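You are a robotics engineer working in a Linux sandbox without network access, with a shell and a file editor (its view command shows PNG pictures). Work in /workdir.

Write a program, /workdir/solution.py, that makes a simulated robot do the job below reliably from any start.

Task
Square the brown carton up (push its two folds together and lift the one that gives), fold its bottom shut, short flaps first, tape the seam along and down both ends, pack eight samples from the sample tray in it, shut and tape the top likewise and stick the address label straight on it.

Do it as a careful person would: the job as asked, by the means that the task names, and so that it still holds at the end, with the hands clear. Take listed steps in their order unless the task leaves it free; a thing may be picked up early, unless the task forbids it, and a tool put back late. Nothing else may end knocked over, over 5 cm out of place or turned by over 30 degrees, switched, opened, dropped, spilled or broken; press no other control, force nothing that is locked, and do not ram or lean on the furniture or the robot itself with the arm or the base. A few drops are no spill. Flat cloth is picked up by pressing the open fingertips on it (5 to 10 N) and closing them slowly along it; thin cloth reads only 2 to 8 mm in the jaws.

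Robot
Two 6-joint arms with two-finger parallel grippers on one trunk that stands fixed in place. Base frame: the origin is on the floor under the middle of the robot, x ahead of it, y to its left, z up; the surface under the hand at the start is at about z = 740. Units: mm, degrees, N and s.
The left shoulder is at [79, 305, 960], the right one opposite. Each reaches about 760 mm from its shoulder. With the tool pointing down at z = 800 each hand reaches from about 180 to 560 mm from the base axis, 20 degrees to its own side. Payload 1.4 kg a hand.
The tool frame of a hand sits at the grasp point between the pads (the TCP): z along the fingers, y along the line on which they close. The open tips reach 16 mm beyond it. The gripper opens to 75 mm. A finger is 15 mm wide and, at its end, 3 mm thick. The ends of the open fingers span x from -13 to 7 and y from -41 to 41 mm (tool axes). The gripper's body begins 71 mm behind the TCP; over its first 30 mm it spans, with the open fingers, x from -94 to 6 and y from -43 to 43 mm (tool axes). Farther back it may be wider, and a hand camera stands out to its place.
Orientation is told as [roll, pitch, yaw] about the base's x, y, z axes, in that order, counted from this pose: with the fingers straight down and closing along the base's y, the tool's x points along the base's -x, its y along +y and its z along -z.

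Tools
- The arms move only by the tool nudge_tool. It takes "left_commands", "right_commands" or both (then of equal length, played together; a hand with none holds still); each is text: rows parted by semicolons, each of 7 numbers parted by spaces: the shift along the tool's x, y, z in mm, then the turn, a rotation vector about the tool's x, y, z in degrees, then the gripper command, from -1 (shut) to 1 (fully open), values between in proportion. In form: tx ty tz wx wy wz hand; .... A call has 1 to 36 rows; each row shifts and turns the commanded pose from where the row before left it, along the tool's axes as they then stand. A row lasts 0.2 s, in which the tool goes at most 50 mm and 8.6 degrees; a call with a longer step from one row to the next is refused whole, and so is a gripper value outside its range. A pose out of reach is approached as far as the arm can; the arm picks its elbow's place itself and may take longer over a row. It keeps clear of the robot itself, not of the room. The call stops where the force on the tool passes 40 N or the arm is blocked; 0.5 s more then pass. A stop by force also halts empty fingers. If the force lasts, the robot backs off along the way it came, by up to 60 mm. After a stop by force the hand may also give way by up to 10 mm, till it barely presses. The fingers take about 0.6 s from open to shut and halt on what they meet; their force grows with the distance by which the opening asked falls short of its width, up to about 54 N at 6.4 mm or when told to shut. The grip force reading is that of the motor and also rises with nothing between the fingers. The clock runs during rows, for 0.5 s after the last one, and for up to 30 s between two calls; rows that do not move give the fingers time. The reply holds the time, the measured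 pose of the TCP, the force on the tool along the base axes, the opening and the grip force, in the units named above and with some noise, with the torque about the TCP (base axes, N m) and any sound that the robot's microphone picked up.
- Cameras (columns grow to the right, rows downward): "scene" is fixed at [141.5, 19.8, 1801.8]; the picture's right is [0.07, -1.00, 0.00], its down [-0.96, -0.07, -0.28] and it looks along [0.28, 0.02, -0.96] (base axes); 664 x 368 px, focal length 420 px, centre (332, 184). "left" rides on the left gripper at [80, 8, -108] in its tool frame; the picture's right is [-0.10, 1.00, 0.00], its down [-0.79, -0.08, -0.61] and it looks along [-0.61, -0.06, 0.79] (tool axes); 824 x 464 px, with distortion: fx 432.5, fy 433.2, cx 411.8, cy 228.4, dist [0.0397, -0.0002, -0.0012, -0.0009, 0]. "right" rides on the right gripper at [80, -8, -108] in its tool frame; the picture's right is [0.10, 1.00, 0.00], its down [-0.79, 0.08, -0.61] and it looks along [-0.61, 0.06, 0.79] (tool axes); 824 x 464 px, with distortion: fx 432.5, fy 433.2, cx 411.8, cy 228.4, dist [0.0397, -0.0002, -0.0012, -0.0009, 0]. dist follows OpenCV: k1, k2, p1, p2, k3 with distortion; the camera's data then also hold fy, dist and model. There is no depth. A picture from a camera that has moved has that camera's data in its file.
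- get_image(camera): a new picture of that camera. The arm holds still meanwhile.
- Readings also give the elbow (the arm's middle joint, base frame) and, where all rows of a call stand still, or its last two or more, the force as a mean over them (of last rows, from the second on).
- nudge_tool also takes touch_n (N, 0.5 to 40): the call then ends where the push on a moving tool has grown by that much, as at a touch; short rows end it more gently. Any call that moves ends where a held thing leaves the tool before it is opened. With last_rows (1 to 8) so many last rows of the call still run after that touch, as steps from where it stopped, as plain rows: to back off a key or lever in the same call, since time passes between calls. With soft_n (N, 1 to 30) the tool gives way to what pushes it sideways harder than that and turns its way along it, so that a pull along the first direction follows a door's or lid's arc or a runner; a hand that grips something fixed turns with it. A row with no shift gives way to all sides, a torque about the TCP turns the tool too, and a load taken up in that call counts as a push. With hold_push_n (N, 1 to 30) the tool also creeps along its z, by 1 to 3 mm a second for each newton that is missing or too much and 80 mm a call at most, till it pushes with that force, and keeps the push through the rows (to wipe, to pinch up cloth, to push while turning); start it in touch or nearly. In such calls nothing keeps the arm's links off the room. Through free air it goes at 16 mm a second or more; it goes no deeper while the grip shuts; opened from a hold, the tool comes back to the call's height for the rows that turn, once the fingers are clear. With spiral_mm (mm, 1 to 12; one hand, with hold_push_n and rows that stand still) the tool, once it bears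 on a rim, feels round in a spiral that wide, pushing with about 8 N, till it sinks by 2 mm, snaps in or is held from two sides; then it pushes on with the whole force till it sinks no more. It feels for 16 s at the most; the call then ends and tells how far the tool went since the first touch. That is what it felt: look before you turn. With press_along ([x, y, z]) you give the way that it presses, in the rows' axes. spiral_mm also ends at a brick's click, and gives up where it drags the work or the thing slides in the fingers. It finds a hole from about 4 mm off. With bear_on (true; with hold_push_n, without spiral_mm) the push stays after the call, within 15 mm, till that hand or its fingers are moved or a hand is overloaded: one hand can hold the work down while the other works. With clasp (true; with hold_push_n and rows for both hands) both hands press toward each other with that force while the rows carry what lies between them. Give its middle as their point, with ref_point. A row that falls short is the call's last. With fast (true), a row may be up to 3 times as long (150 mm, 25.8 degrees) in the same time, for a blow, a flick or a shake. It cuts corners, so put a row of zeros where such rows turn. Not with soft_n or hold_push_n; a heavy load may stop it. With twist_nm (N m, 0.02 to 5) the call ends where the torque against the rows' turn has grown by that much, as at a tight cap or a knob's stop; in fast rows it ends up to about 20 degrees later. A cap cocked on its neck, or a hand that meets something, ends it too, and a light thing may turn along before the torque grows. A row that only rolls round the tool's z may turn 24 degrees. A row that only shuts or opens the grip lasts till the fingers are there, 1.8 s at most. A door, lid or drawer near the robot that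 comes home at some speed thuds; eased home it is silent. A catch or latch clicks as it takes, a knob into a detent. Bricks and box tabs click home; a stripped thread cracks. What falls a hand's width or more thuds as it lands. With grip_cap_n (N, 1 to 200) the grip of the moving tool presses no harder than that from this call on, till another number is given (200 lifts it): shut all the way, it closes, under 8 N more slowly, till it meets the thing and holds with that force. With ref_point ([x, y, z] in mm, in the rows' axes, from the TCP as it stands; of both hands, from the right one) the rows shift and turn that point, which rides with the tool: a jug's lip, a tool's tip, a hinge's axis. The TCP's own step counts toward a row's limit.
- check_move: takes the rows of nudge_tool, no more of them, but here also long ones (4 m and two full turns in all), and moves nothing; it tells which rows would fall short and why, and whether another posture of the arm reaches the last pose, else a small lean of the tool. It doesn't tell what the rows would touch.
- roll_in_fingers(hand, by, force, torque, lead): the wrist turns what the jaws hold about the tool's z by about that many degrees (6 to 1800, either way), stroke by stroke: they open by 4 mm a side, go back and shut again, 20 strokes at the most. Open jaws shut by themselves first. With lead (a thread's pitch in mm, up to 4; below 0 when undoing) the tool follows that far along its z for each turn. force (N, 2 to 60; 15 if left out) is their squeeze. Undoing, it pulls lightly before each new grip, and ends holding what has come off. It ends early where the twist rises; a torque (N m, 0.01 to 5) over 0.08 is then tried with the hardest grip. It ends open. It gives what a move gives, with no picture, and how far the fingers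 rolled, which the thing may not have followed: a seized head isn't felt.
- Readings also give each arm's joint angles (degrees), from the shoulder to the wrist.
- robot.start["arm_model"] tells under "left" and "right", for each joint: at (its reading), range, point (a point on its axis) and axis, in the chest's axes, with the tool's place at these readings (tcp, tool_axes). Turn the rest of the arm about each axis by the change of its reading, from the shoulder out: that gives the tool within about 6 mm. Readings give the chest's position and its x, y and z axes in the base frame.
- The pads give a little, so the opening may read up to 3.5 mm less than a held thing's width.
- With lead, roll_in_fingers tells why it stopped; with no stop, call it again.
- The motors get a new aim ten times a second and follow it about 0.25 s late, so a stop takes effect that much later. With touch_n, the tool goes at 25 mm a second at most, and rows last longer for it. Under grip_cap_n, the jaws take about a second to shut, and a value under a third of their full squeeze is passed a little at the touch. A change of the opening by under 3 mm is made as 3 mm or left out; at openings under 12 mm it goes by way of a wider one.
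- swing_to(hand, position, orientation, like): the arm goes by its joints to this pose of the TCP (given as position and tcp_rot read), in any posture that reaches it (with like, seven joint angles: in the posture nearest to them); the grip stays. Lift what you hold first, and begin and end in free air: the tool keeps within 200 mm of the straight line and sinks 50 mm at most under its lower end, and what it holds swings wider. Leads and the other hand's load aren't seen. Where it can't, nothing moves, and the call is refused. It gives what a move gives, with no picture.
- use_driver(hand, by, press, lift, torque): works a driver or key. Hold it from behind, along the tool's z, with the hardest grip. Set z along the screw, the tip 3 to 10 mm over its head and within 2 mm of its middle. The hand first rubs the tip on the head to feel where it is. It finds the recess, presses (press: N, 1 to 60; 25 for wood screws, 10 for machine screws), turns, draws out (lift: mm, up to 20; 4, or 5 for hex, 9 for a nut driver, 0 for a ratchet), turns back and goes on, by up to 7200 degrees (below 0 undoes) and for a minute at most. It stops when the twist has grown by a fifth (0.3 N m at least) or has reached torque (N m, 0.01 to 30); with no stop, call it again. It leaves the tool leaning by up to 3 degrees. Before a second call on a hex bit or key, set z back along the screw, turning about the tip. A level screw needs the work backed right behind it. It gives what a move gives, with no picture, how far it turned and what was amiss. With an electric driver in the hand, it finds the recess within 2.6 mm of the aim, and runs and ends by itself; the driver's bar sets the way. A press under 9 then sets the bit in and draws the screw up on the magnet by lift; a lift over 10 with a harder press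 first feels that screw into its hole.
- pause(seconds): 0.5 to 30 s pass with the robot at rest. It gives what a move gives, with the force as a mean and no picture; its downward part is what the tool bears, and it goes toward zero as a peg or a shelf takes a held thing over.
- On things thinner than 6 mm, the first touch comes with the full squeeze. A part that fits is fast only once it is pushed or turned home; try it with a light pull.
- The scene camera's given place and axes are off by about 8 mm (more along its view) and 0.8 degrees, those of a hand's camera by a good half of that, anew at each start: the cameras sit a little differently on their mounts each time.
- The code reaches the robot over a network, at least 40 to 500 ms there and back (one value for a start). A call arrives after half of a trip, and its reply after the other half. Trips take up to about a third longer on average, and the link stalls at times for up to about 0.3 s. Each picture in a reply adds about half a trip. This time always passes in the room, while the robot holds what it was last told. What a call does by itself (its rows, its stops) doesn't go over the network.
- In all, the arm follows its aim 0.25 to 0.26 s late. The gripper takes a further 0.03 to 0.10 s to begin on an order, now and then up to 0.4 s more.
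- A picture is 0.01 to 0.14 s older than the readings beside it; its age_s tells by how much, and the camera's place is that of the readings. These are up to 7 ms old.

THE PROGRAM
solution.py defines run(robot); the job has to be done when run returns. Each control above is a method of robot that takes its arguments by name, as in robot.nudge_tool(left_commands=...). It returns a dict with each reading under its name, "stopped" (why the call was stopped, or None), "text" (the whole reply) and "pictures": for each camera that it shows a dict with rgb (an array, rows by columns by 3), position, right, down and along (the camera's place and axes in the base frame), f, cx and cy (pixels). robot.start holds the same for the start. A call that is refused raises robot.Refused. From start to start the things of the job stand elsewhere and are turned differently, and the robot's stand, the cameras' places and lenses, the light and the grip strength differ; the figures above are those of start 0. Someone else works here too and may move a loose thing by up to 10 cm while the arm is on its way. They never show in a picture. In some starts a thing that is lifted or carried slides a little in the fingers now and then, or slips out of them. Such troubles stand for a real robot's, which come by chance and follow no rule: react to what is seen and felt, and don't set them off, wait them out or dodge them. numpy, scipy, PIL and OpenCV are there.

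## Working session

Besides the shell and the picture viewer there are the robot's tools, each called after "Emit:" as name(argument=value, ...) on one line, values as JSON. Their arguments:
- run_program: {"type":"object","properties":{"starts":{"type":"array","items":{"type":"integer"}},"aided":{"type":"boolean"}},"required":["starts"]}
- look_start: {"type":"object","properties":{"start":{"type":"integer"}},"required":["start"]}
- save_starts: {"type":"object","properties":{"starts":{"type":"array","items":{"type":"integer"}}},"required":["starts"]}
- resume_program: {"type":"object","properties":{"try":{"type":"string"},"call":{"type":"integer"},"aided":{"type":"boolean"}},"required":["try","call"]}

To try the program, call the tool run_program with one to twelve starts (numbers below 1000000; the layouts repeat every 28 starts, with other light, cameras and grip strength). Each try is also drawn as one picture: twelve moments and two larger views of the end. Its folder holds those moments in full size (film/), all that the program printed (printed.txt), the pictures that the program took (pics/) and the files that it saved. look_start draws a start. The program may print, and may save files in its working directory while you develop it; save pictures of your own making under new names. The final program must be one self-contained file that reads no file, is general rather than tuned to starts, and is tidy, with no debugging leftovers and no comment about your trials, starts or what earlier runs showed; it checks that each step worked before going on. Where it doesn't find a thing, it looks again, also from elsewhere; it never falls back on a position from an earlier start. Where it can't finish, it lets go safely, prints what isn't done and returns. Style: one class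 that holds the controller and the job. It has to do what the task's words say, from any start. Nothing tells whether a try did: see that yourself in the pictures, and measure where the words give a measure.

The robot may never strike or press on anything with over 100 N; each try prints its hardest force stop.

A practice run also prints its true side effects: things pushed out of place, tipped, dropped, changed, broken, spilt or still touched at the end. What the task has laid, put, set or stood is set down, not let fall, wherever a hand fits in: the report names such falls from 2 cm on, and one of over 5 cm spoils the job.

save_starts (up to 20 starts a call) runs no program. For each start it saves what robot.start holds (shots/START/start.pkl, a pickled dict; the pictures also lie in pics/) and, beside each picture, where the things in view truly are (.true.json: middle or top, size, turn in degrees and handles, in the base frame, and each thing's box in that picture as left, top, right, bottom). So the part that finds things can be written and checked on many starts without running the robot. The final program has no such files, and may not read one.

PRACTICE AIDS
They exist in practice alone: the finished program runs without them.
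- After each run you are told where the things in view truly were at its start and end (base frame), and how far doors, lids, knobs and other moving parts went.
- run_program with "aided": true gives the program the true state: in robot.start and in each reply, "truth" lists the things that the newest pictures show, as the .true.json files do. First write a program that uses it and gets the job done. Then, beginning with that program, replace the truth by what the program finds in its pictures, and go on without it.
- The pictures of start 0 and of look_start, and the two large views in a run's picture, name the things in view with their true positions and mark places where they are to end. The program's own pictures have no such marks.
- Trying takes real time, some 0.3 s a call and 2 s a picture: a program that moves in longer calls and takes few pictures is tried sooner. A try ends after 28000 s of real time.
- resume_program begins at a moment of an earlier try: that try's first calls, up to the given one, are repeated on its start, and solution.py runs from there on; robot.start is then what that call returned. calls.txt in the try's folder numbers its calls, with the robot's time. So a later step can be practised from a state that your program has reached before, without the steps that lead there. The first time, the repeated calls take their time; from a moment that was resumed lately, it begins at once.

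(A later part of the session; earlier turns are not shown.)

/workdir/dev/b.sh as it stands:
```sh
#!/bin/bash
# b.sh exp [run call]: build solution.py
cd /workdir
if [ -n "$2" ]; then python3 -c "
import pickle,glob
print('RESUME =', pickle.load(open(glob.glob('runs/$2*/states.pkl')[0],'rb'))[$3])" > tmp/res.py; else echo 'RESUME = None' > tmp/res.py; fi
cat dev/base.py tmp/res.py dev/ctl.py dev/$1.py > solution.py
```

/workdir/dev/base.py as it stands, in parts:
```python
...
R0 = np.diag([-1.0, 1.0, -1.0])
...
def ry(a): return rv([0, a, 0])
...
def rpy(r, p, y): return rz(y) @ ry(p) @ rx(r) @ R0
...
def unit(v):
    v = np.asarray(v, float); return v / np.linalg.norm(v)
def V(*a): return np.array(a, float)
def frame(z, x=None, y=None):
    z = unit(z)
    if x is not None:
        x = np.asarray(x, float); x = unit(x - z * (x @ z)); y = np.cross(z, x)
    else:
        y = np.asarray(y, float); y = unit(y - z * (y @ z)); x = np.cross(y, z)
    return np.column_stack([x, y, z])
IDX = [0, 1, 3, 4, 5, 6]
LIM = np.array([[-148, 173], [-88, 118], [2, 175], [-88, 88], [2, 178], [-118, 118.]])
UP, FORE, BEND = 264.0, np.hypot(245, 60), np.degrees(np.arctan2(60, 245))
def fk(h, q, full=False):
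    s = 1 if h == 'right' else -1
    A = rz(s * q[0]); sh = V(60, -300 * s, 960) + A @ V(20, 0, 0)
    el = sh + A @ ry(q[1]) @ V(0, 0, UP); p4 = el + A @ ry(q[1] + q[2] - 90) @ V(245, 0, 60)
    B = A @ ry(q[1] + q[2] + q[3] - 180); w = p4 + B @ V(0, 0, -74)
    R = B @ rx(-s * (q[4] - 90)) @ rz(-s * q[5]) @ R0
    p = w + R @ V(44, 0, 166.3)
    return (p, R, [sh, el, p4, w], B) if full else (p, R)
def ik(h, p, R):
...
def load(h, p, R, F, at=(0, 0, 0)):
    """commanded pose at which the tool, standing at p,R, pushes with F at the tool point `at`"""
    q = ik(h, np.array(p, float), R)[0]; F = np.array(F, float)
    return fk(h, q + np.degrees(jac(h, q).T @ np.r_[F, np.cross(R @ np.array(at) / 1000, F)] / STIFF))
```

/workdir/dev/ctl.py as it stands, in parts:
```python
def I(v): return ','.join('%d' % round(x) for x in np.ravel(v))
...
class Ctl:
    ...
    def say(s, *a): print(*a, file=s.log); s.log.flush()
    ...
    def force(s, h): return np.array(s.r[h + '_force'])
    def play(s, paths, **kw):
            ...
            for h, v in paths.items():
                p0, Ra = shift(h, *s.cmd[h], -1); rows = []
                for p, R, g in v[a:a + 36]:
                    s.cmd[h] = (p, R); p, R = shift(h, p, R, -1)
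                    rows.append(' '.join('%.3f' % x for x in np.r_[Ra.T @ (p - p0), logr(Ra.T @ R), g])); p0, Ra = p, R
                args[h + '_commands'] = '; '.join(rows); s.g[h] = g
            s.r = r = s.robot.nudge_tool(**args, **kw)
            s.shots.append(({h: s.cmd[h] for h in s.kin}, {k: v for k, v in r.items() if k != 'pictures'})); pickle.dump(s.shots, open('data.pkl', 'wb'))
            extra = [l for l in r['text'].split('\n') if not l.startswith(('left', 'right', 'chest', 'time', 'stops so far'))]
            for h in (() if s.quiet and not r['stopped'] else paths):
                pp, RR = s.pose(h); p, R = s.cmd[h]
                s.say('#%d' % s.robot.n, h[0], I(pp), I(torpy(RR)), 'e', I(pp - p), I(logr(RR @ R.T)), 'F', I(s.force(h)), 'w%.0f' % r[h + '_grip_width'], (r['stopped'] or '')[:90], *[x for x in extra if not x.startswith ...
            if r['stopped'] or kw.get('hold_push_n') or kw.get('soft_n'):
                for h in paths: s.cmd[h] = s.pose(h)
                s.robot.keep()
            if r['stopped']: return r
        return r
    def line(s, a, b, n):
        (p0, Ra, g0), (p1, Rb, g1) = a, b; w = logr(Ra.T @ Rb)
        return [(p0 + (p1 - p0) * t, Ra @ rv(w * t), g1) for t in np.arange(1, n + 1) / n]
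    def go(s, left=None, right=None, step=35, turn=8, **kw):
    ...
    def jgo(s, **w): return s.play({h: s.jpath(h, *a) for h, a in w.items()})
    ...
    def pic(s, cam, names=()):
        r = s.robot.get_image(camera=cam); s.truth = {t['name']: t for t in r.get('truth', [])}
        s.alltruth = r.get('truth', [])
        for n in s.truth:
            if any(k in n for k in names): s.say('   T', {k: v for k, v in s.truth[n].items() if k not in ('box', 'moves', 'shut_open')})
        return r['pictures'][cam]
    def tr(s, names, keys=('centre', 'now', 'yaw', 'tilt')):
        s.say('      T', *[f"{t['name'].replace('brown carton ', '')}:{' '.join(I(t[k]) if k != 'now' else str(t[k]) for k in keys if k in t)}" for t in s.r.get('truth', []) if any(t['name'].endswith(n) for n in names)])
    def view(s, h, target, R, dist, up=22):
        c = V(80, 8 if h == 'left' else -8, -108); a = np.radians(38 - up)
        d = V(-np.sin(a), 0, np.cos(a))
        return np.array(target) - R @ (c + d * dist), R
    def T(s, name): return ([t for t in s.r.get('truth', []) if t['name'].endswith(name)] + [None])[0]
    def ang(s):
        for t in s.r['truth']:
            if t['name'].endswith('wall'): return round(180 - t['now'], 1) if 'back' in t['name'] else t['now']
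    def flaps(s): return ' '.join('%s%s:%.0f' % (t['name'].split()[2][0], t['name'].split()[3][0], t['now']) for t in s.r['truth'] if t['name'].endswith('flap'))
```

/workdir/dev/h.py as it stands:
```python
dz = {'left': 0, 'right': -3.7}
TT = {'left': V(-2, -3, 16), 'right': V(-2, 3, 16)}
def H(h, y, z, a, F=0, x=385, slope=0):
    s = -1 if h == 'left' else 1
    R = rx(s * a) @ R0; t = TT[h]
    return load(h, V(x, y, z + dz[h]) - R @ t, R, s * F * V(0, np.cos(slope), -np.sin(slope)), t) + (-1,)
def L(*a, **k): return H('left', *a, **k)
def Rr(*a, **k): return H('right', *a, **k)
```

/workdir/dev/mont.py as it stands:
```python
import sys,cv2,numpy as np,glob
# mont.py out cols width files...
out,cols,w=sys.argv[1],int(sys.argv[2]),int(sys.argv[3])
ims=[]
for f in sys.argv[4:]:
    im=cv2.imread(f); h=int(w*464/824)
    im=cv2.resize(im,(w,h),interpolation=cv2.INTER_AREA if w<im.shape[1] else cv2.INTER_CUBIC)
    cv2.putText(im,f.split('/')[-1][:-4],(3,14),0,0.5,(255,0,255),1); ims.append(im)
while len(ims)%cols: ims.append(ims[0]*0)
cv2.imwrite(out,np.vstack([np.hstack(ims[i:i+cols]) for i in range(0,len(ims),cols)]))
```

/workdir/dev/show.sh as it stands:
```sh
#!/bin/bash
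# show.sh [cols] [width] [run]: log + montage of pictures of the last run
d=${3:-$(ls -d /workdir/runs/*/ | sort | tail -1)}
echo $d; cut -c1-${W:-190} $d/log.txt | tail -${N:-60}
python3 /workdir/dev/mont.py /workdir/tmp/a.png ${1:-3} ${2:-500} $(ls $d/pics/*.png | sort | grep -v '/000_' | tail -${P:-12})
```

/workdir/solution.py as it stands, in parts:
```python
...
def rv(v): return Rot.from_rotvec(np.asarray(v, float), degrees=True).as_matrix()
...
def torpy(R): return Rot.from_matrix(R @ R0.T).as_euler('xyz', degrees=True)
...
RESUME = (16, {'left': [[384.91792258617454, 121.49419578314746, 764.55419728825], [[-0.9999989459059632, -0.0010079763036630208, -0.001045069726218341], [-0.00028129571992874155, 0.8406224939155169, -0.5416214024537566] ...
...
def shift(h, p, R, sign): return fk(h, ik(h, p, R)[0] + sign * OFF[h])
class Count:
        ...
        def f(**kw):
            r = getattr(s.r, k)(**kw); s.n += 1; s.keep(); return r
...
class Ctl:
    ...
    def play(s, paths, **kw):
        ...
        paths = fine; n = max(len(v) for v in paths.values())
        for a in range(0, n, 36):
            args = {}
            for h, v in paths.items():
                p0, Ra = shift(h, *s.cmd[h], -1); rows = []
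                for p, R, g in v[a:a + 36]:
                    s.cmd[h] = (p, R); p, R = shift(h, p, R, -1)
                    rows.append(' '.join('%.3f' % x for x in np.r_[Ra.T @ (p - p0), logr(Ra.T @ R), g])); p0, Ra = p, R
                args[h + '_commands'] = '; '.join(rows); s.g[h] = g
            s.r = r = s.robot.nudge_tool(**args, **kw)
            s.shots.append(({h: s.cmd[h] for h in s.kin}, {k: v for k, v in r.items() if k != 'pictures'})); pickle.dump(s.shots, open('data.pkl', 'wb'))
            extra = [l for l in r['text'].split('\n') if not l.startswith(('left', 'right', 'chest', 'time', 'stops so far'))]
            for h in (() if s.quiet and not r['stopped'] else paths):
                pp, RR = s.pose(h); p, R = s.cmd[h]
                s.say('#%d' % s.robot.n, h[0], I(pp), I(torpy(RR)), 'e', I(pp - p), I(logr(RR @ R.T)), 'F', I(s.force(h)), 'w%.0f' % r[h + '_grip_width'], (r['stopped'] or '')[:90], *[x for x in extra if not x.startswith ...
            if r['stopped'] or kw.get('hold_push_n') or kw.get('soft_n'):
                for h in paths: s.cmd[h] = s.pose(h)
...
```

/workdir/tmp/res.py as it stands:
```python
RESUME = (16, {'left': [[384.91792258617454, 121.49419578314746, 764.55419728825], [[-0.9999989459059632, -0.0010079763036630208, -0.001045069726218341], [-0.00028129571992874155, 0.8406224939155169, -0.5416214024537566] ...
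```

```bash
cd /workdir && N=50 dev/show.sh 2 600
```

```text
/workdir/runs/020_start25/
#18 l 385,41,758 -27,-1,-1 e -2,11,-6 3,0,0 F -2,4,0 w0 
#18 r 382,-236,897 22,1,0 e -1,-3,0 -1,0,0 F 0,-3,5 w0 
74.0
      T left wall:399,15,819 74.0
#19 l 384,42,756 -29,0,0 e -1,6,-4 2,0,0 F 4,2,1 w0 
#19 r 383,-200,904 17,0,0 e -1,-2,2 0,0,0 F -3,-4,7 w0 
87.0
#20 l 385,45,756 -29,0,1 e 0,9,-4 2,0,1 F 0,6,-1 w0 
#20 r 381,-167,902 15,0,0 e -3,-7,2 -2,0,0 F -2,-5,6 w0 
102.8
#21 l 383,238,946 0,0,0 e 0,-1,0 0,0,0 F 2,-1,1 w0 
103.4
      T
#22 r 382,-115,884 11,0,0 e -1,1,1 1,0,0 F 2,1,3 w0 
122.8
#23 r 382,-89,864 9,0,0 e -1,-4,4 -1,0,0 F -2,-5,10 w0 
135.0
      T
#25 r 383,-229,903 10,0,0 e 0,0,-1 0,0,0 F 2,0,0 w0 
#26 r 382,-254,895 10,0,0 e -1,1,0 0,0,0 F 1,0,1 w0 
82.5
#27 r 383,-209,939 10,0,0 e 0,1,-3 0,0,0 F -1,-1,-1 w0 
82.5
      T
```

```bash
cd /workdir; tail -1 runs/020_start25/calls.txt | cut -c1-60
(cat dev/h.py; cat <<'EOF'
def run(robot):
    c = Ctl(robot); c.quiet = True
    tip = V(0, 0, 16)
    R = rpy(0, -55, 25)
    def P(a, r=62, off=5):
        a = np.radians(a); return (V(341 - r * np.cos(a) - off * np.sin(a), -140, 892 - r * np.sin(a) + off * np.cos(a) - 3.7) - R @ tip, R, -1)
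    c.go(right=[(V(300, -260, 960), R0), P(0, 62, 40)])
    c.pic('scene')
    RL = rpy(-20, 0, 0)
    c.go(left=[(V(400, -20, 940), RL, 0), (V(400, -30, 915), RL, 0)]); c.quiet = False
    c.go(left=(V(400, -30, 910), RL, 0), step=3)
    def fl(): return c.flaps()
    c.go(right=P(0)); c.say(fl())
    for top in (30, 60, 90, 125):
        c.go(right=[P(a) for a in np.linspace(0, top, 8)], step=8); c.say(top, fl())
        c.go(right=[P(a) for a in np.linspace(top, -5, 8)], step=8); c.say('  rel', fl())
    c.r = c.robot.pause(seconds=10); c.say('  10s', fl(), c.ang())
    c.go(right=[P(a) for a in np.linspace(0, 125, 8)], step=8); c.say(fl())
    c.r = c.robot.pause(seconds=10); c.say('  10s', fl(), I(c.force('right')))
    c.go(right=[P(a) for a in np.linspace(125, -5, 8)], step=8); c.say('  rel', fl())
    c.pic('right'); c.pic('scene')
EOF
) > dev/e7.py; dev/b.sh e7 020 28
```

```text
28 48.8 s get_image
```

Emit:
resume_program(try="020_start25", call=28, aided=true)

```text
start 25: the program ran to its end; ended at 117 s after 19 calls; force stops 0; side effects: none; picture: runs/021_start25/film.png
truly, at the start (base frame, mm): brown carton middle [400.0, -1.0, 742.0], turned -90.0 degrees; sample middle [501.0, 221.0, 768.0], turned 72.0 degrees; brown carton inside top [350.0, -1.0, 818.0], turned -90.0 degrees; sample middle [457.0, 327.0, 768.0], turned 68.0 degrees; sample middle [383.0, 354.0, 768.0], turned 82.0 degrees; sample middle [575.0, 195.0, 768.0], turned 58.0 degrees; sample middle [355.0, 275.0, 768.0], turned 75.0 degrees; sample middle [428.0, 248.0, 768.0], turned 61.0 degrees; sample middle [530.0, 300.0, 768.0], turned 79.0 degrees; sample middle [603.0, 274.0, 768.0], turned 65.0 degrees; address label middle [435.0, -514.0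, 820.0], turned -90.0 degrees; brown carton front bottom flap middle [306.0, -1.0, 742.0], turned to 0.0 degrees (shut 90.0, open 0.0); brown carton left bottom flap middle [310.0, 34.0, 748.0], turned to 0.0 degrees (shut 90.0, open 0.0); brown carton back bottom flap middle [306.0, -151.0, 751.0], turned to 0.0 degrees (shut 90.0, open 0.0); brown carton left wall middle [400.0, 34.0, 748.0], turned to 2.0 degrees (shut 90.0, open 0.0); sample tray middle [479.0, 274.0, 746.0], turned 70.0 degrees
truly, at the end (base frame, mm): brown carton middle [453.0, -73.0, 742.0], turned -91.0 degrees; sample middle [501.0, 221.0, 768.0], turned 72.0 degrees; brown carton inside top [403.0, -72.0, 818.0], turned -91.0 degrees; sample middle [457.0, 327.0, 768.0], turned 68.0 degrees; sample middle [383.0, 354.0, 768.0], turned 82.0 degrees; sample middle [575.0, 195.0, 768.0], turned 58.0 degrees; sample middle [355.0, 275.0, 768.0], turned 75.0 degrees; sample middle [428.0, 248.0, 768.0], turned 61.0 degrees; sample middle [530.0, 300.0, 768.0], turned 79.0 degrees; sample middle [603.0, 274.0, 768.0], turned 65.0 degrees; address label middle [435.0, -514.0, 820.0], turned -90.0 degrees; brown carton left bottom flap middle [364.0, -4.0, 805.0], turned to 0.0 degrees (shut 90.0, open 0.0); brown carton left wall middle [454.0, -6.0, 805.0], turned to 53.8 degrees (shut 90.0, open 0.0); brown carton back bottom flap middle [357.0, -159.0, 866.0], turned to 1.6 degrees (shut 90.0, open 0.0); brown carton back wall middle [451.0, -161.0, 867.0], turned to 126.2 degrees (shut 90.0, open 0.0); brown carton front bottom flap middle [359.0, -71.0, 742.0], turned to 0.0 degrees (shut 90.0, open 0.0)
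truly, parts that move: brown carton front bottom flap turns from 90 (shut) to 0 (open) degrees: 0 at the start, 0 to 0 on the way, 0 at the end; brown carton left bottom flap turns from 90 (shut) to 0 (open) degrees: 0 at the start, 0 to 0 on the way, 0 at the end; brown carton back bottom flap turns from 90 (shut) to 0 (open) degrees: 0 at the start, 0 to 3.2 on the way, 1.6 at the end; brown carton left wall turns from 90 (shut) to 0 (open) degrees: 2 at the start, 2 to 102.8 on the way, 53.8 at the end; brown carton right wall turns from 90 (shut) to 0 (open) degrees: 72.4 at the start, 49.3 to 135 on the way, 53.8 at the end; brown carton back wall turns from 90 (shut) to 0 (open) degrees: 107.6 at the start, 45 to 130.7 on the way, 126.2 at the end; brown carton right bottom flap turns from 90 (shut) to 0 (open) degrees: -0 at the start, -0.5 to -0 on the way, -0.5 at the end; brown carton left top flap turns from 90 (shut) to 0 (open) degrees: 0 at the start, 0 to 4.1 on the way, 1.3 at the end
```

```bash
cd /workdir && N=50 dev/show.sh 2 600
```

```text
/workdir/runs/021_start25/
#32 l 400,-37,917 -22,0,0 e 0,-7,7 -2,0,0 F 1,-2,7 w38 
#33 r 268,-142,905 1,-56,24 e 1,3,2 1,-1,0 F 0,0,3 w0 
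bb:3 rb:-0 bt:0 lt:1 lb:0
#34 r 273,-144,875 0,-56,24 e 0,2,4 0,-1,0 F -1,1,2 w0 
30 bb:2 rb:-0 lt:1 lb:0 fb:0
#35 r 267,-145,909 0,-55,26 e -1,1,1 0,0,0 F 0,0,-1 w0 
  rel bb:2 rb:-0 lt:1 lb:0 bt:0
#36 r 273,-144,875 0,-55,25 e -20,1,28 0,0,0 F 0,1,2 w0 
60 bb:2 rb:-0 lt:1 lb:0 fb:0
#37 r 246,-145,933 0,-55,25 e -22,0,26 0,0,0 F 0,1,0 w0 
  rel bb:2 lt:1 lb:0 rb:-0 bt:0 ft:0
#38 r 273,-145,874 1,-55,24 e -51,1,39 0,0,0 F -1,0,1 w0 
90 bb:2 rb:-0 lb:0 lt:1 fb:0
#39 r 215,-146,944 0,-55,25 e -53,0,36 0,0,0 F 0,-1,-2 w0 
  rel bb:2 lt:1 lb:0 bt:0 rb:-0 ft:0
#40 r 307,-146,880 1,-55,24 e -54,0,36 1,0,0 F -3,0,-1 w0 
125 bb:2 lb:0 rb:-0 fb:0 lt:1
#41 r 215,-146,944 0,-55,25 e -53,0,36 0,0,0 F 0,-1,-1 w0 
  rel lb:0 bb:2 fb:0 lt:1 bt:0 rb:-0
  10s lb:0 bb:2 fb:0 lt:1 bt:0 rb:-0 53.8
#43 r 307,-146,881 1,-55,24 e -54,0,37 0,0,0 F -2,0,-1 w0 
bb:2 lb:0 rb:-0 fb:0 lt:1
  10s bb:2 lb:0 rb:-0 fb:0 lt:1 -2,0,1
#45 r 215,-146,944 -1,-55,26 e -53,0,37 0,0,0 F 1,-1,-1 w0 
  rel lb:0 bb:2 fb:0 lt:1 bt:0 rb:-0
```

```bash
cd /workdir && python3 - <<'EOF'
import pickle
d=pickle.load(open('runs/021_start25/data.pkl','rb'))
for i in (6,):
    print(d[i][1]['text']); print([k for k in d[i][1] if not k.startswith(('left_','right_'))])
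EOF
```

```text
time: 63.9
left_position: [399.4, -35.1, 912.4]
left_tcp_rot: [-20.2, -2.3, -2.1]
left_force: [0.1, -1.2, 0.2]
left_torque: [-0.04, -0.01, 0.04]
left_grip_width: 37.9
left_grip_force: 0.0
left_joint angles: [36.3, 43.4, 0.0, 62.6, 60.5, 74.7, 35.7]
left_elbow: [221.8, 181.0, 1152.2]
right_position: [277.1, -141.6, 883.0]
right_tcp_rot: [0.7, -57.9, 22.1]
right_force: [-0.3, 0.6, 1.5]
right_torque: [-0.04, 0.02, -0.01]
right_grip_width: 0.0
right_grip_force: 39.1
right_joint angles: [45.9, -31.5, 0.0, 167.5, -11.7, 109.4, 13.2]
right_elbow: [-22.0, -384.9, 1184.9]
right hand out of reach, approached as far as the arm can: row 9 (row 9: the arm would meet the robot's body; short by 5.0 mm and 0.0 degrees)
right joints allow a turn about the tool's z of: [60.0, -110.0]
chest position: [-0.1, 0.2, 960.1]
chest axes: [[1.0, 0.0, 0.0], [0.0, 1.0, 0.0], [0.0, 0.0, 1.0]]
['stopped', 'text', 'time', 'right hand out of reach, approached as far as the arm can', "right joints allow a turn about the tool's z of", 'chest position', 'chest axes', 'truth']
```

```bash
cd /workdir
cat dev/cal2.py; sed -n 1,40p dev/cal1.py
```

```text
__name__='x'
exec(open('/workdir/dev/cal1.py').read())
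np.set_printoptions(precision=2)
res=pickle.load(open('/workdir/tmp/cal.pkl','rb'))
def grav(h,q):
    def U(q):
        p,R,(sh,el,p4,w),B=fk(h,q,True)
        return 9.81e-3*(1.47*(sh[2]+el[2])/2+0.98*(el[2]+p4[2])/2+0.47*w[2]+0.4*w[2]+0.7*(w+R@V(0,0,70))[2])
    return np.array([-(U(q+0.01*np.eye(6)[i])-U(q))/np.radians(0.01) for i in range(6)])
def fkv(h,q):
    s=1 if h=='right' else -1
    E=lambda a,v: Rot.from_euler(a,v[:,None],degrees=True).as_matrix()
    A=E('z',s*q[:,0]); B=A@E('y',q[:,1]+q[:,2]+q[:,3]-180); R=B@E('x',-s*(q[:,4]-90))@E('z',-s*q[:,5])@R0
    return V(60,-300*s,960)+A@V(20,0,0)+A@E('y',q[:,1])@V(0,0,UP)+A@E('y',q[:,1]+q[:,2]-90)@V(245,0,60)+B@V(0,0,-74)+R@V(44,0,166.3),R
import sys
for st in res:
  for h in ('left','right'):
    D=[d for d in res[st] if d[0]==h and len(d[6])>3]
    Q=np.array([ik(h,d[2],d[3])[0] for d in D]); G=np.array([grav(h,q) for q in Q])
    if st==2: print('ik-read',(Q-np.array([d[1] for d in D])).std(0), 'mount', np.mean([d[3].T@(d[4]['position']-d[2]) for d in D],0),np.std([d[3].T@(d[4]['position']-d[2]) for d in D],0))
    A=np.array([np.column_stack([d[4][k] for k in ('right','down','along')]) for d in D]); pos=np.array([d[4]['position'] for d in D])
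    I=[];P=[];U=[]; cam=D[0][4]
    for i,d in enumerate(D):
        c=d[5]+V(0,0,18.5); I+=[i]*len(c); P+=list(c)
        U+=list(d[6][:,:2]-cen(proj(cam,d[5][:,None]+cyl(22.3,9),pos[i],A[i]))[:,:2]+proj(cam,c,pos[i],A[i]))
    P=np.array(P);U=np.array(U); Q=np.array([d[1] for d in D]); p0,Ra=fkv(h,Q); RT=Ra.transpose(0,2,1)
    mp=np.einsum('nij,nj->ni',RT,pos-p0); mR=RT@A
    if st==2: print('mount by joints',mp.mean(0),mp.std(0),Rot.from_matrix(mR).as_rotvec(degrees=True).mean(0),Rot.from_matrix(mR).as_rotvec(degrees=True).std(0))
    terms={'sag':(4,lambda x:np.c_[0*G[:,0],x*G[:,1:5],0*G[:,0]]),'gain':(6,lambda x:x*(Q-Q.mean(0))/100),'lash':(2,lambda x:np.c_[0*G[:,:3],x*np.tanh(G[:,3:5]/0.03),0*G[:,0]]),
      'sin':(12,lambda x:0.5*(x[:6]*np.sin(np.radians(Q))+x[6:]*np.cos(np.radians(Q)))),'free':(6*len(Q),lambda x:x.reshape(-1,6)*0.05)}
    for use in ((),('sag',),('gain',),('lash',),('sag','gain','lash'),('sag','lash','sin'),('sag','lash','free')):
        def f(x,full=False):
            dq=x[:6]+0*Q;k=12
            for u in use: dq=dq+terms[u][1](x[k:k+terms[u][0]]); k+=terms[u][0]
            p,R=fkv(h,Q+dq); cp=p+np.einsum('nij,nj->ni',R,mp+x[6:9]); cR=R@rv(x[9:12])@mR
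            r=(proj(cam,np.einsum('nji,nj->ni',cR[I],P-cp[I]),0,np.eye(3))-U).ravel()
            if full: return r,p-p0
            return np.r_[r,x[:6]*0.2,x[6:9]*0.15,x[9:12],x[12:]*0.2]
        s=least_squares(f,np.zeros(12+sum(terms[u][0] for u in use)),loss='soft_l1',max_nfev=60)
        r,o=f(s.x,True)
        print(st,h[0],'+'.join(use),'mad %.2f'%np.median(abs(r)),*(['dq',s.x[:6],'cam',s.x[6:12],s.x[12:24],'dp',np.mean(o,0),np.std(o,0)] if use in((),('sag','gain','lash')) else []))
exec(open('/workdir/dev/base.py').read())
import glob
from scipy.optimize import least_squares
def proj(cam,P,pos,A):
    d=(P-pos)@A
    x,y=d[...,0]/d[...,2],d[...,1]/d[...,2]; k1,k2,p1,p2,k3=cam['dist']; r=x*x+y*y; f=1+k1*r+k2*r*r
    return np.stack([cam['f']*(x*f+2*p1*x*y+p2*(r+2*x*x))+cam['cx'],cam['fy']*(y*f+p1*(r+2*y*y)+2*p2*x*y)+cam['cy']],-1)
t=np.linspace(0,6.283,40)
def cyl(r=22.5,h=10): return np.vstack([np.c_[r*np.cos(t),r*np.sin(t),0*t+z] for z in (23-h,23)])
def cen(u):
    out=[]
    for a in u:
        H=a[cv2.convexHull(a.astype(np.float32),returnPoints=False).ravel()]; G=np.roll(H,-1,0); w=H[:,0]*G[:,1]-H[:,1]*G[:,0]
        out.append([*((H+G)*w[:,None]).sum(0)/3/w.sum(),np.sqrt(abs(w.sum())/2/np.pi)])
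    return np.array(out)
if __name__=='__main__':
  C=cyl()
  res={}
  for st in (2,25,22):
    D=pickle.load(open(f'/workdir/runs/011_start{st}/cal.pkl','rb')); res[st]=[]
    F=sorted(glob.glob(f'/workdir/runs/011_start{st}/pics/*.png'))[3:]
    for (h,q,(p,R),cam,tr),fn in zip(D,F):
        im=cv2.GaussianBlur(cv2.imread(fn).astype(np.float32),(0,0),0.7)
        m=((im[...,2]>1.75*im[...,1])&(im[...,2]>50)).astype(np.uint8)
        n,lab,stt,ce=cv2.connectedComponentsWithStats(m); B=[]
        for i in range(1,n):
            x,y,w,hh,a=stt[i]
            if a<100 or x<2 or y<2 or x+w>822 or y+hh>462: continue
            c=max(cv2.findContours((lab==i).astype(np.uint8),0,1)[0],key=len)
            if cv2.contourArea(c)<0.965*cv2.contourArea(cv2.convexHull(c)): continue
            c=c[:,0]
            if (np.abs(c[:,0]-412)<(c[:,1]-150)*0.65).any(): continue
            B.append([*(ce[i]+0.5),np.sqrt(a/np.pi)])
        B=np.array(B)
        if len(B)<3: continue
        S=np.array([x['centre'] for x in tr if x['name']=='sample'])
        A=np.column_stack([cam['right'],cam['down'],cam['along']]); pos=cam['position']
        u=cen(proj(cam,S[:,None]+C,pos,A))
        best=min(((np.minimum(np.linalg.norm(B[:,None,:2]-(u[:,:2]+d),axis=2).min(1),25).mean()+0.03*np.linalg.norm(d),tuple(d)) for d in (B[:,None,:2]-u[:,:2]).reshape(-1,2) if np.linalg.norm(d)<70))
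        dd=np.linalg.norm(B[:,None,:2]-(u[:,:2]+best[1]),axis=2); j=dd.argmin(1); ok=(dd.min(1)<25)&(np.abs(B[:,2]/u[j,2]-1)<0.15)
```

```bash
cd /workdir && sed -e "s/^for st in res:/out={}\nfor st in res:/" -e "s/for use in ((),.*/for use in ((),):/" -e "s/^        print(st,h\[0\].*/        out[st,h]=(s.x[:6],mp.mean(0)+s.x[6:9],rv(s.x[9:12])@Rot.from_matrix(mR).mean().as_matrix()); print(st,h,s.x,mp.mean(0))/" -e "/if st==2: print/d" dev/cal2.py > dev/cal3.py && echo "pickle.dump(out,open('/workdir/dev/mounts.pkl','wb'))" >> dev/cal3.py && python3 dev/cal3.py
cat > dev/v.py <<'EOF'
exec(open('/workdir/dev/base.py').read())
import json, glob, re
MT=pickle.load(open('/workdir/dev/mounts.pkl','rb'))
class Pic:
    def __init__(s,fn):
        s.im=cv2.imread(fn); j=s.j=json.load(open(fn[:-4]+'.json')); h=fn[:-4].split('_')[-1]; st=int(re.search(r'start(\d+)',fn).group(1))
        s.pos=np.array(j['position']); s.A=np.column_stack([j[k] for k in('right','down','along')])
        s.K=np.array([[j['f'],0,j['cx']-.5],[0,j.get('fy',j['f']),j['cy']-.5],[0,0,1]]); s.d=np.array(j.get('dist',[0.]*5))
        if h!='scene':
            s0=pickle.load(open(f'/workdir/shots/{st}/start.pkl','rb')); c=s0['pictures'][h]; R=rpy(*s0[h+'_tcp_rot'])
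            mp=R.T@(np.array(c['position'])-s0[h+'_position']); mR=R.T@np.column_stack([c[k] for k in('right','down','along')])
            R=s.A@mR.T; dq,tp,tR=MT[st,h]; s.p,s.R=fk(h,ik(h,s.pos-R@mp,R)[0]+dq); s.pos=s.p+s.R@tp; s.A=s.R@tR
    def px(s,P): P=np.array(P,float); return cv2.projectPoints((P.reshape(-1,3)-s.pos)@s.A,np.zeros(3),np.zeros(3),s.K,s.d)[0].reshape(*P.shape[:-1],2)
    def ray(s,u): return unit(s.A@np.r_[cv2.undistortPoints(np.array([[u]],float),s.K,s.d).ravel(),1])
    def at(s,u,z): r=s.ray(u); return s.pos+r*(z-s.pos[2])/r[2]
    def top(s,x0,x1,y0,y1,z,k=2):
        X,Y=np.meshgrid(np.arange(x0,x1,1/k),np.arange(y1,y0,-1/k)); u=s.px(np.dstack([X,Y,0*X+z])).astype(np.float32)
        return cv2.remap(s.im,u[...,0],u[...,1],cv2.INTER_LINEAR)
def tri(*obs):
    A=sum(np.eye(3)-np.outer(p.ray(u),p.ray(u)) for p,u in obs); b=sum((np.eye(3)-np.outer(p.ray(u),p.ray(u)))@p.pos for p,u in obs)
    X=np.linalg.solve(A,b); return X,[round(float(np.linalg.norm(p.px(X)-u)),1) for p,u in obs]
EOF
python3 - <<'EOF'
s=open('/workdir/dev/ctl.py').read()
s=s.replace("""            extra = [""","""            for k in r:
                if 'out of reach' in k and not r['stopped']: r['stopped'] = k[:5] + ' SHORT ' + str(r[k])
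            extra = [""")
open('/workdir/dev/ctl.py','w').write(s)
s=open('/workdir/dev/base.py').read().replace("[2, 175]","[2, 163]")
open('/workdir/dev/base.py','w').write(s)
EOF
cat > dev/e8.py <<'EOF'
def run(robot):
    c = Ctl(robot); c.quiet = True
    for tgt, R, d in (((350, -380, 790), rpy(0, -15, 0), 260), ((450, -380, 790), rpy(0, -15, 0), 260), ((555, -400, 790), rpy(0, -25, 0), 220), ((555, -400, 790), rpy(35, -30, 0), 220), ((555, -400, 790), rpy(-35, -30, 0), 220),
                      ((330, -380, 780), rpy(40, -10, 0), 240), ((330, -380, 780), rpy(-45, -10, 0), 240)):
        c.jgo(right=(*c.view('right', tgt, R, d, 15), 1)); c.pic('right', ['gun'] if d == 240 else [])
EOF
dev/b.sh e8
```

```text
2 left [  0.85  -0.29   0.68  -1.69   2.53   2.98   1.69   2.38 -16.11   0.46  -0.08  -0.32] [  80.76    7.97 -108.02]
2 right [ 0.4  -0.06  1.11 -1.99  1.07 -1.09 -4.79 -0.52  1.09 -0.15  0.09 -0.19] [  80.04   -7.87 -107.34]
25 left [-0.79  0.53 -0.61  1.11 -1.17  1.73 -4.52 -2.66  2.1   0.14  0.28  0.28] [  80.08    7.53 -108.27]
25 right [-1.69  0.72  0.    1.29 -3.44 -1.69  1.59 -2.87  4.41  0.37 -0.3   0.05] [  80.07   -7.63 -107.53]
22 left [-0.72  0.34 -0.35  0.84 -0.79  1.5   2.29  1.89 -2.26 -0.51 -0.24  0.25] [  79.37    7.33 -108.11]
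22 right [ -1.98   0.89   0.53   4.    -0.03  -3.29 -11.3   -4.59  -0.11  -0.35   0.9    0.16] [  80.05   -7.67 -107.47]
```

Emit:
run_program(starts=[25], aided=true)

```text
start 25: the program ran to its end; ended at 23 s after 14 calls; force stops 0; side effects: none; picture: runs/022_start25/film.png
truly, at the start (base frame, mm): brown carton middle [400.0, -1.0, 742.0], turned -90.0 degrees; sample middle [501.0, 221.0, 768.0], turned 72.0 degrees; brown carton inside top [350.0, -1.0, 818.0], turned -90.0 degrees; sample middle [457.0, 327.0, 768.0], turned 68.0 degrees; sample middle [383.0, 354.0, 768.0], turned 82.0 degrees; sample middle [575.0, 195.0, 768.0], turned 58.0 degrees; sample middle [355.0, 275.0, 768.0], turned 75.0 degrees; sample middle [428.0, 248.0, 768.0], turned 61.0 degrees; sample middle [530.0, 300.0, 768.0], turned 79.0 degrees; sample middle [603.0, 274.0, 768.0], turned 65.0 degrees; address label middle [435.0, -514.0, 820.0], turned -90.0 degrees; brown carton front bottom flap middle [306.0, -1.0, 742.0], turned to 0.0 degrees (shut 90.0, open 0.0); brown carton left bottom flap middle [310.0, 34.0, 748.0], turned to 0.0 degrees (shut 90.0, open 0.0); brown carton back bottom flap middle [306.0, -151.0, 751.0], turned to 0.0 degrees (shut 90.0, open 0.0); brown carton left wall middle [400.0, 34.0, 748.0], turned to 2.0 degrees (shut 90.0, open 0.0); sample tray middle [479.0, 274.0, 746.0], turned 70.0 degrees
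truly, at the end (base frame, mm): brown carton middle [400.0, -1.0, 742.0], turned -90.0 degrees; sample middle [501.0, 221.0, 768.0], turned 72.0 degrees; brown carton inside top [350.0, -1.0, 818.0], turned -90.0 degrees; sample middle [457.0, 327.0, 768.0], turned 68.0 degrees; sample middle [383.0, 354.0, 768.0], turned 82.0 degrees; sample middle [575.0, 195.0, 768.0], turned 58.0 degrees; sample middle [355.0, 275.0, 768.0], turned 75.0 degrees; sample middle [428.0, 248.0, 768.0], turned 61.0 degrees; sample middle [530.0, 300.0, 768.0], turned 79.0 degrees; sample middle [603.0, 274.0, 768.0], turned 65.0 degrees; address label middle [435.0, -514.0, 820.0], turned -90.0 degrees; red tape gun middle [425.0, -368.0, 774.0], turned 0.0 degrees; brown carton back bottom flap middle [306.0, -151.0, 751.0], turned to 0.0 degrees (shut 90.0, open 0.0); brown carton back wall middle [400.0, -151.0, 751.0], turned to 178.0 degrees (shut 90.0, open 0.0); tape gun tray middle [430.0, -441.0, 746.0], turned -90.0 degrees; brown carton back top flap middle [494.0, -151.0, 751.0], turned to 0.0 degrees (shut 90.0, open 0.0)
truly, parts that move: brown carton front bottom flap turns from 90 (shut) to 0 (open) degrees: 0 at the start, 0 to 0 on the way, 0 at the end; brown carton left bottom flap turns from 90 (shut) to 0 (open) degrees: 0 at the start, 0 to 0 on the way, 0 at the end; brown carton back bottom flap turns from 90 (shut) to 0 (open) degrees: 0 at the start, 0 to 0 on the way, 0 at the end; brown carton left wall turns from 90 (shut) to 0 (open) degrees: 2 at the start, 2 to 2 on the way, 2 at the end; brown carton right bottom flap turns from 90 (shut) to 0 (open) degrees: -0 at the start, -0 to -0 on the way, -0 at the end; brown carton right wall turns from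 90 (shut) to 0 (open) degrees: 2 at the start, 2 to 2 on the way, 2 at the end; brown carton right top flap turns from 90 (shut) to 0 (open) degrees: -0 at the start, -0 to -0 on the way, -0 at the end; brown carton back top flap turns from 90 (shut) to 0 (open) degrees: 0 at the start, 0 to 0 on the way, 0 at the end
```

```bash
cd /workdir && N=4 W=400 dev/show.sh 2 824; python3 - <<'EOF'
exec(open('/workdir/dev/v.py').read())
F=sorted(glob.glob('runs/022*/pics/*right.png'))[1:]
P=[Pic(f) for f in F]
rows=[]
for i,z in((0,786),(2,798)):
    im=P[i].top(256,606,-448,-288,z,3)
    for x in range(-160,181,20): cv2.line(im,((x+170)*3,0),((x+170)*3,480),(0,255,0),1); cv2.putText(im,str(x),((x+170)*3+2,12),0,0.4,(255,255,255))
    for y in range(-60,81,20): cv2.line(im,(0,(80-y)*3),(1050,(80-y)*3),(0,255,0),1); cv2.putText(im,str(y),(0,(80-y)*3),0,0.4,(255,255,255))
    rows.append(im)
side=np.vstack([cv2.resize(P[i].im[:330,100:724],(454,240)) for i in(3,4,5,6)])
cv2.imwrite('tmp/a.png',np.hstack([np.vstack(rows),side]))
EOF
```

```text
/workdir/runs/022_start25/
   T {'name': 'tape gun tray', 'centre': [430.0, -441.0, 746.0], 'size': [290.0, 340.0, 12.0], 'yaw': -90.0, 'tilt': 0, 'foot_top_z': [740.0, 752.0]}
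   T {'name': 'red tape gun', 'centre': [425.0, -368.0, 774.0], 'size': [307.0, 125.0, 58.0], 'yaw': 0.0, 'tilt': 0, 'foot_top_z': [745.0, 803.0], 'handles': [[332.0, -385.0, 774.0]]}
   T {'name': 'red tape gun', 'centre': [425.0, -368.0, 774.0], 'size': [307.0, 125.0, 58.0], 'yaw': 0.0, 'tilt': 0, 'foot_top_z': [745.0, 803.0], 'handles': [[332.0, -385.0, 774.0]]}
   T {'name': 'tape gun tray', 'centre': [430.0, -441.0, 746.0], 'size': [290.0, 340.0, 12.0], 'yaw': -90.0, 'tilt': 0, 'foot_top_z': [740.0, 752.0]}
```

View /workdir/tmp/a.png

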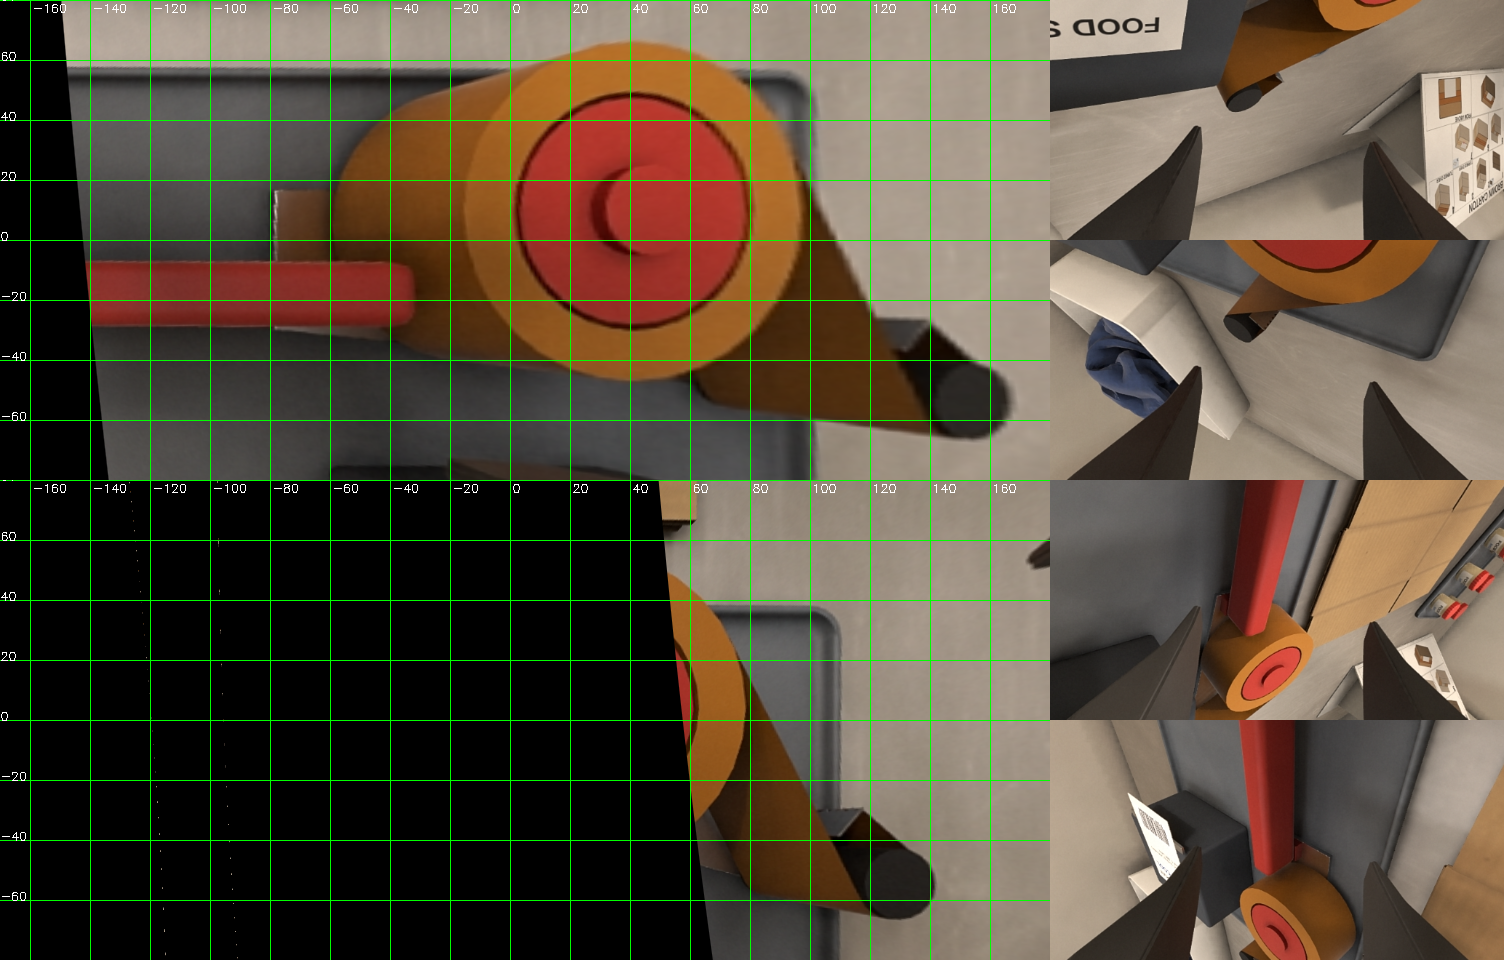

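```bash
cd /workdir
cat >> dev/h.py <<'EOF'
def clasp(h, cen, M, pitch, gap=0, F=0, kap=43, at=(0, 0), g=0.3):
    s = -1 if h == 'left' else 1; k = np.radians(kap)
    R = M @ ry(pitch) @ frame(V(0, s * np.cos(k), -np.sin(k)), x=V(0, -s, -1)); t = V(-5, 0, 16)
    return load(h, cen + M @ V(at[0], -s * (113.5 + gap), at[1]) + V(0, 0, dz[h]) - R @ t, R, M @ V(0, s * F, 0), t) + (g,)
EOF
(cat dev/h.py; cat <<'EOF'
def run(robot):
    c = Ctl(robot)
    def both(W, **kw): return c.go(**{h: [clasp(h, *w, at=(0, 12)) for w in W] for h in ('left', 'right')}, **kw)
    def st(): c.say(c.ang(), c.flaps()); c.tr(['carton', 'wall'])
    cen = V(396, -85, 818); E = np.eye(3)
    c.jgo(**{h: clasp(h, cen + V(0, 0, 130), E, -50, 25) for h in ('left', 'right')})
    both([(cen, E, -55, 15)]); c.pic('scene')
    both([(cen, E, -55, 0, 7)], step=8); st()
    both([(cen + V(0, 0, 15), E, -55, 0, 7)] + [(V(400, -85 + a * 0.7, 755 + 130 * np.sin(np.radians(a)) + 78 * np.cos(np.radians(a))), ry(a), -55, 0, 7) for a in range(10, 91, 10)], step=15, turn=5); c.pic('scene'); st()
    both([(V(400, -22, 868), ry(90), -55, 0, 7)], step=4); st()
    both([(V(400, -22, 868), ry(90), -55, 20, 0)], step=8); st()
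    c.pic('right'); c.pic('left'); c.pic('scene', ['carton'])
EOF
) > dev/e7.py; dev/b.sh e7 020 28
```

```text
(no output)
```

Emit:
resume_program(try="020_start25", call=28, aided=true)

```text
start 25: the program crashed; ended at 56 s after 1 calls; force stops 0; side effects: none; picture: runs/023_start25/film.png
truly, at the start (base frame, mm): brown carton middle [400.0, -1.0, 742.0], turned -90.0 degrees; sample middle [501.0, 221.0, 768.0], turned 72.0 degrees; brown carton inside top [350.0, -1.0, 818.0], turned -90.0 degrees; sample middle [457.0, 327.0, 768.0], turned 68.0 degrees; sample middle [383.0, 354.0, 768.0], turned 82.0 degrees; sample middle [575.0, 195.0, 768.0], turned 58.0 degrees; sample middle [355.0, 275.0, 768.0], turned 75.0 degrees; sample middle [428.0, 248.0, 768.0], turned 61.0 degrees; sample middle [530.0, 300.0, 768.0], turned 79.0 degrees; sample middle [603.0, 274.0, 768.0], turned 65.0 degrees; address label middle [435.0, -514.0, 820.0], turned -90.0 degrees; brown carton front bottom flap middle [306.0, -1.0, 742.0], turned to 0.0 degrees (shut 90.0, open 0.0); brown carton left bottom flap middle [310.0, 34.0, 748.0], turned to 0.0 degrees (shut 90.0, open 0.0); brown carton back bottom flap middle [306.0, -151.0, 751.0], turned to 0.0 degrees (shut 90.0, open 0.0); brown carton left wall middle [400.0, 34.0, 748.0], turned to 2.0 degrees (shut 90.0, open 0.0); sample tray middle [479.0, 274.0, 746.0], turned 70.0 degrees
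truly, at the end (base frame, mm): brown carton middle [397.0, -76.0, 742.0], turned -91.0 degrees; sample middle [501.0, 221.0, 768.0], turned 72.0 degrees; sample middle [457.0, 327.0, 768.0], turned 68.0 degrees; sample middle [383.0, 354.0, 768.0], turned 82.0 degrees; sample middle [575.0, 195.0, 768.0], turned 58.0 degrees; sample middle [355.0, 275.0, 768.0], turned 75.0 degrees; sample middle [428.0, 248.0, 768.0], turned 61.0 degrees; sample middle [530.0, 300.0, 768.0], turned 79.0 degrees; sample middle [603.0, 274.0, 768.0], turned 65.0 degrees; address label middle [435.0, -514.0, 820.0], turned -90.0 degrees; brown carton right wall middle [395.0, -197.0, 818.0], turned to 82.5 degrees (shut 90.0, open 0.0); brown carton left wall middle [399.0, 26.0, 818.0], turned to 82.5 degrees (shut 90.0, open 0.0); brown carton back wall middle [397.0, -95.0, 894.0], turned to 97.5 degrees (shut 90.0, open 0.0); brown carton left bottom flap middle [309.0, 28.0, 818.0], turned to 0.0 degrees (shut 90.0, open 0.0); brown carton right top flap middle [485.0, -199.0, 818.0], turned to -0.0 degrees (shut 90.0, open 0.0); brown carton right bottom flap middle [305.0, -195.0, 818.0], turned to -0.0 degrees (shut 90.0, open 0.0)
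truly, parts that move: brown carton front bottom flap turns from 90 (shut) to 0 (open) degrees: 0 at the start, 0 to 0 on the way, 0 at the end; brown carton left bottom flap turns from 90 (shut) to 0 (open) degrees: 0 at the start, 0 to 0 on the way, 0 at the end; brown carton back bottom flap turns from 90 (shut) to 0 (open) degrees: 0 at the start, 0 to 0 on the way, 0 at the end; brown carton left wall turns from 90 (shut) to 0 (open) degrees: 2 at the start, 2 to 82.5 on the way, 82.5 at the end; brown carton back wall turns from 90 (shut) to 0 (open) degrees: 97.5 at the start, 97.5 to 97.5 on the way, 97.5 at the end; brown carton right wall turns from 90 (shut) to 0 (open) degrees: 82.5 at the start, 82.5 to 82.5 on the way, 82.5 at the end; brown carton right bottom flap turns from 90 (shut) to 0 (open) degrees: -0 at the start, -0 to -0 on the way, -0 at the end; brown carton back top flap turns from 90 (shut) to 0 (open) degrees: 0 at the start, 0 to 0 on the way, 0 at the end
Traceback (most recent call last):
  File "solution.py", line 175, in run
    both([(cen, E, -55, 15)]); c.pic('scene')
    ~~~~^^^^^^^^^^^^^^^^^^^^^
  File "solution.py", line 171, in both
    def both(W, **kw): return c.go(**{h: [clasp(h, *w, at=(0, 12)) for w in W] for h in ('left', 'right')}, **kw)
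                              ~~~~^^^^^^^^^^^^^^^^^^^^^^^^^^^^^^^^^^^^^^^^^^^^^^^^^^^^^^^^^^^^^^^^^^^^^^^^^^^^^^^
  File "solution.py", line 133, in go
    return s.play(paths, **kw)
           ~~~~~~^^^^^^^^^^^^^
  File "solution.py", line 91, in play
    if m < -0.5: raise RuntimeError(f'UNREACH {h} {i}/{len(v)} {p} {torpy(R)} {q} {m:.1f}')
                 ^^^^^^^^^^^^^^^^^^^^^^^^^^^^^^^^^^^^^^^^^^^^^^^^^^^^^^^^^^^^^^^^^^^^^^^^^^
RuntimeError: UNREACH right 3/4 [ 390.1 -228.6  830.5] [-64.5 -24.8 131.3] [ -5.5  19.7 163.8 -54.7  38.6 -95. ] -0.8
```

```bash
cd /workdir && N=40 dev/show.sh 3 550
```

```text
/workdir/runs/023_start25/
#29 l 389,70,950 60,-28,-129 e -1,1,-3 0,1,0 F 2,-2,0 w49 
#29 r 391,-238,947 -60,-28,129 e 0,0,-2 0,0,0 F 0,0,-1 w48 
```

```bash
cd /workdir && cat > dev/dry.py <<'EOF'
import os, sys, traceback
os.chdir('/workdir/tmp'); G={}; exec(open('/workdir/solution.py').read(),G); globals().update({k:v for k,v in G.items() if k[0]!='_'})
class Fake:
    def __init__(s):
        s0=pickle.load(open('/workdir/shots/25/start.pkl','rb')); s.s0=s0
        s.P={h:shift(h,*map(np.array,RESUME[1][h]),-1) if RESUME else (np.array(s0[h+'_position']),rpy(*s0[h+'_tcp_rot'])) for h in('left','right')}; s.t=0; s.start=s.rep()
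    def rep(s):
        r=dict(stopped=None,text='',time=s.t,pictures=s.s0['pictures'],truth=[v for k,v in pickle.load(open('/workdir/dev/layouts.pkl','rb'))[25].items() if k!='samples'])
        for h,(p,R) in s.P.items(): r.update({h+'_position':p,h+'_tcp_rot':torpy(R),h+'_force':[0,0,0],h+'_torque':[0,0,0],h+'_grip_width':20,h+'_grip_force':0,h+'_joint angles':np.insert(ik(h,p,R)[0],2,0)})
        return r
    def nudge_tool(s,**kw):
        for h in s.P:
            for row in filter(None,kw.get(h+'_commands','').split(';')):
                v=np.array(row.split(),float); p,R=s.P[h]; s.P[h]=(p+R@v[:3],R@rv(v[3:6]))
        return s.rep()
    def get_image(s,**k): return s.rep()
    pause=get_image
try: run(Fake()); print('dry ok')
except Exception as e: print('DRY FAIL',repr(e),[f.lineno for f in traceback.extract_tb(e.__traceback__) if f.name=='run']); sys.exit(1)
EOF
echo 'python3 dev/dry.py' >> dev/b.sh; sed -i 's/-55/-42/g; s/E, -50/E, -42/' dev/e7.py; dev/b.sh e7 020 28
```

```text
DRY FAIL RuntimeError('UNREACH left 23/27 [419.8  84.8 911.3] [-51.8 -39.  -53.5] [ 14.2  55.4  53.5  93.3  31.3 -71.4] -5.3') [177]
```

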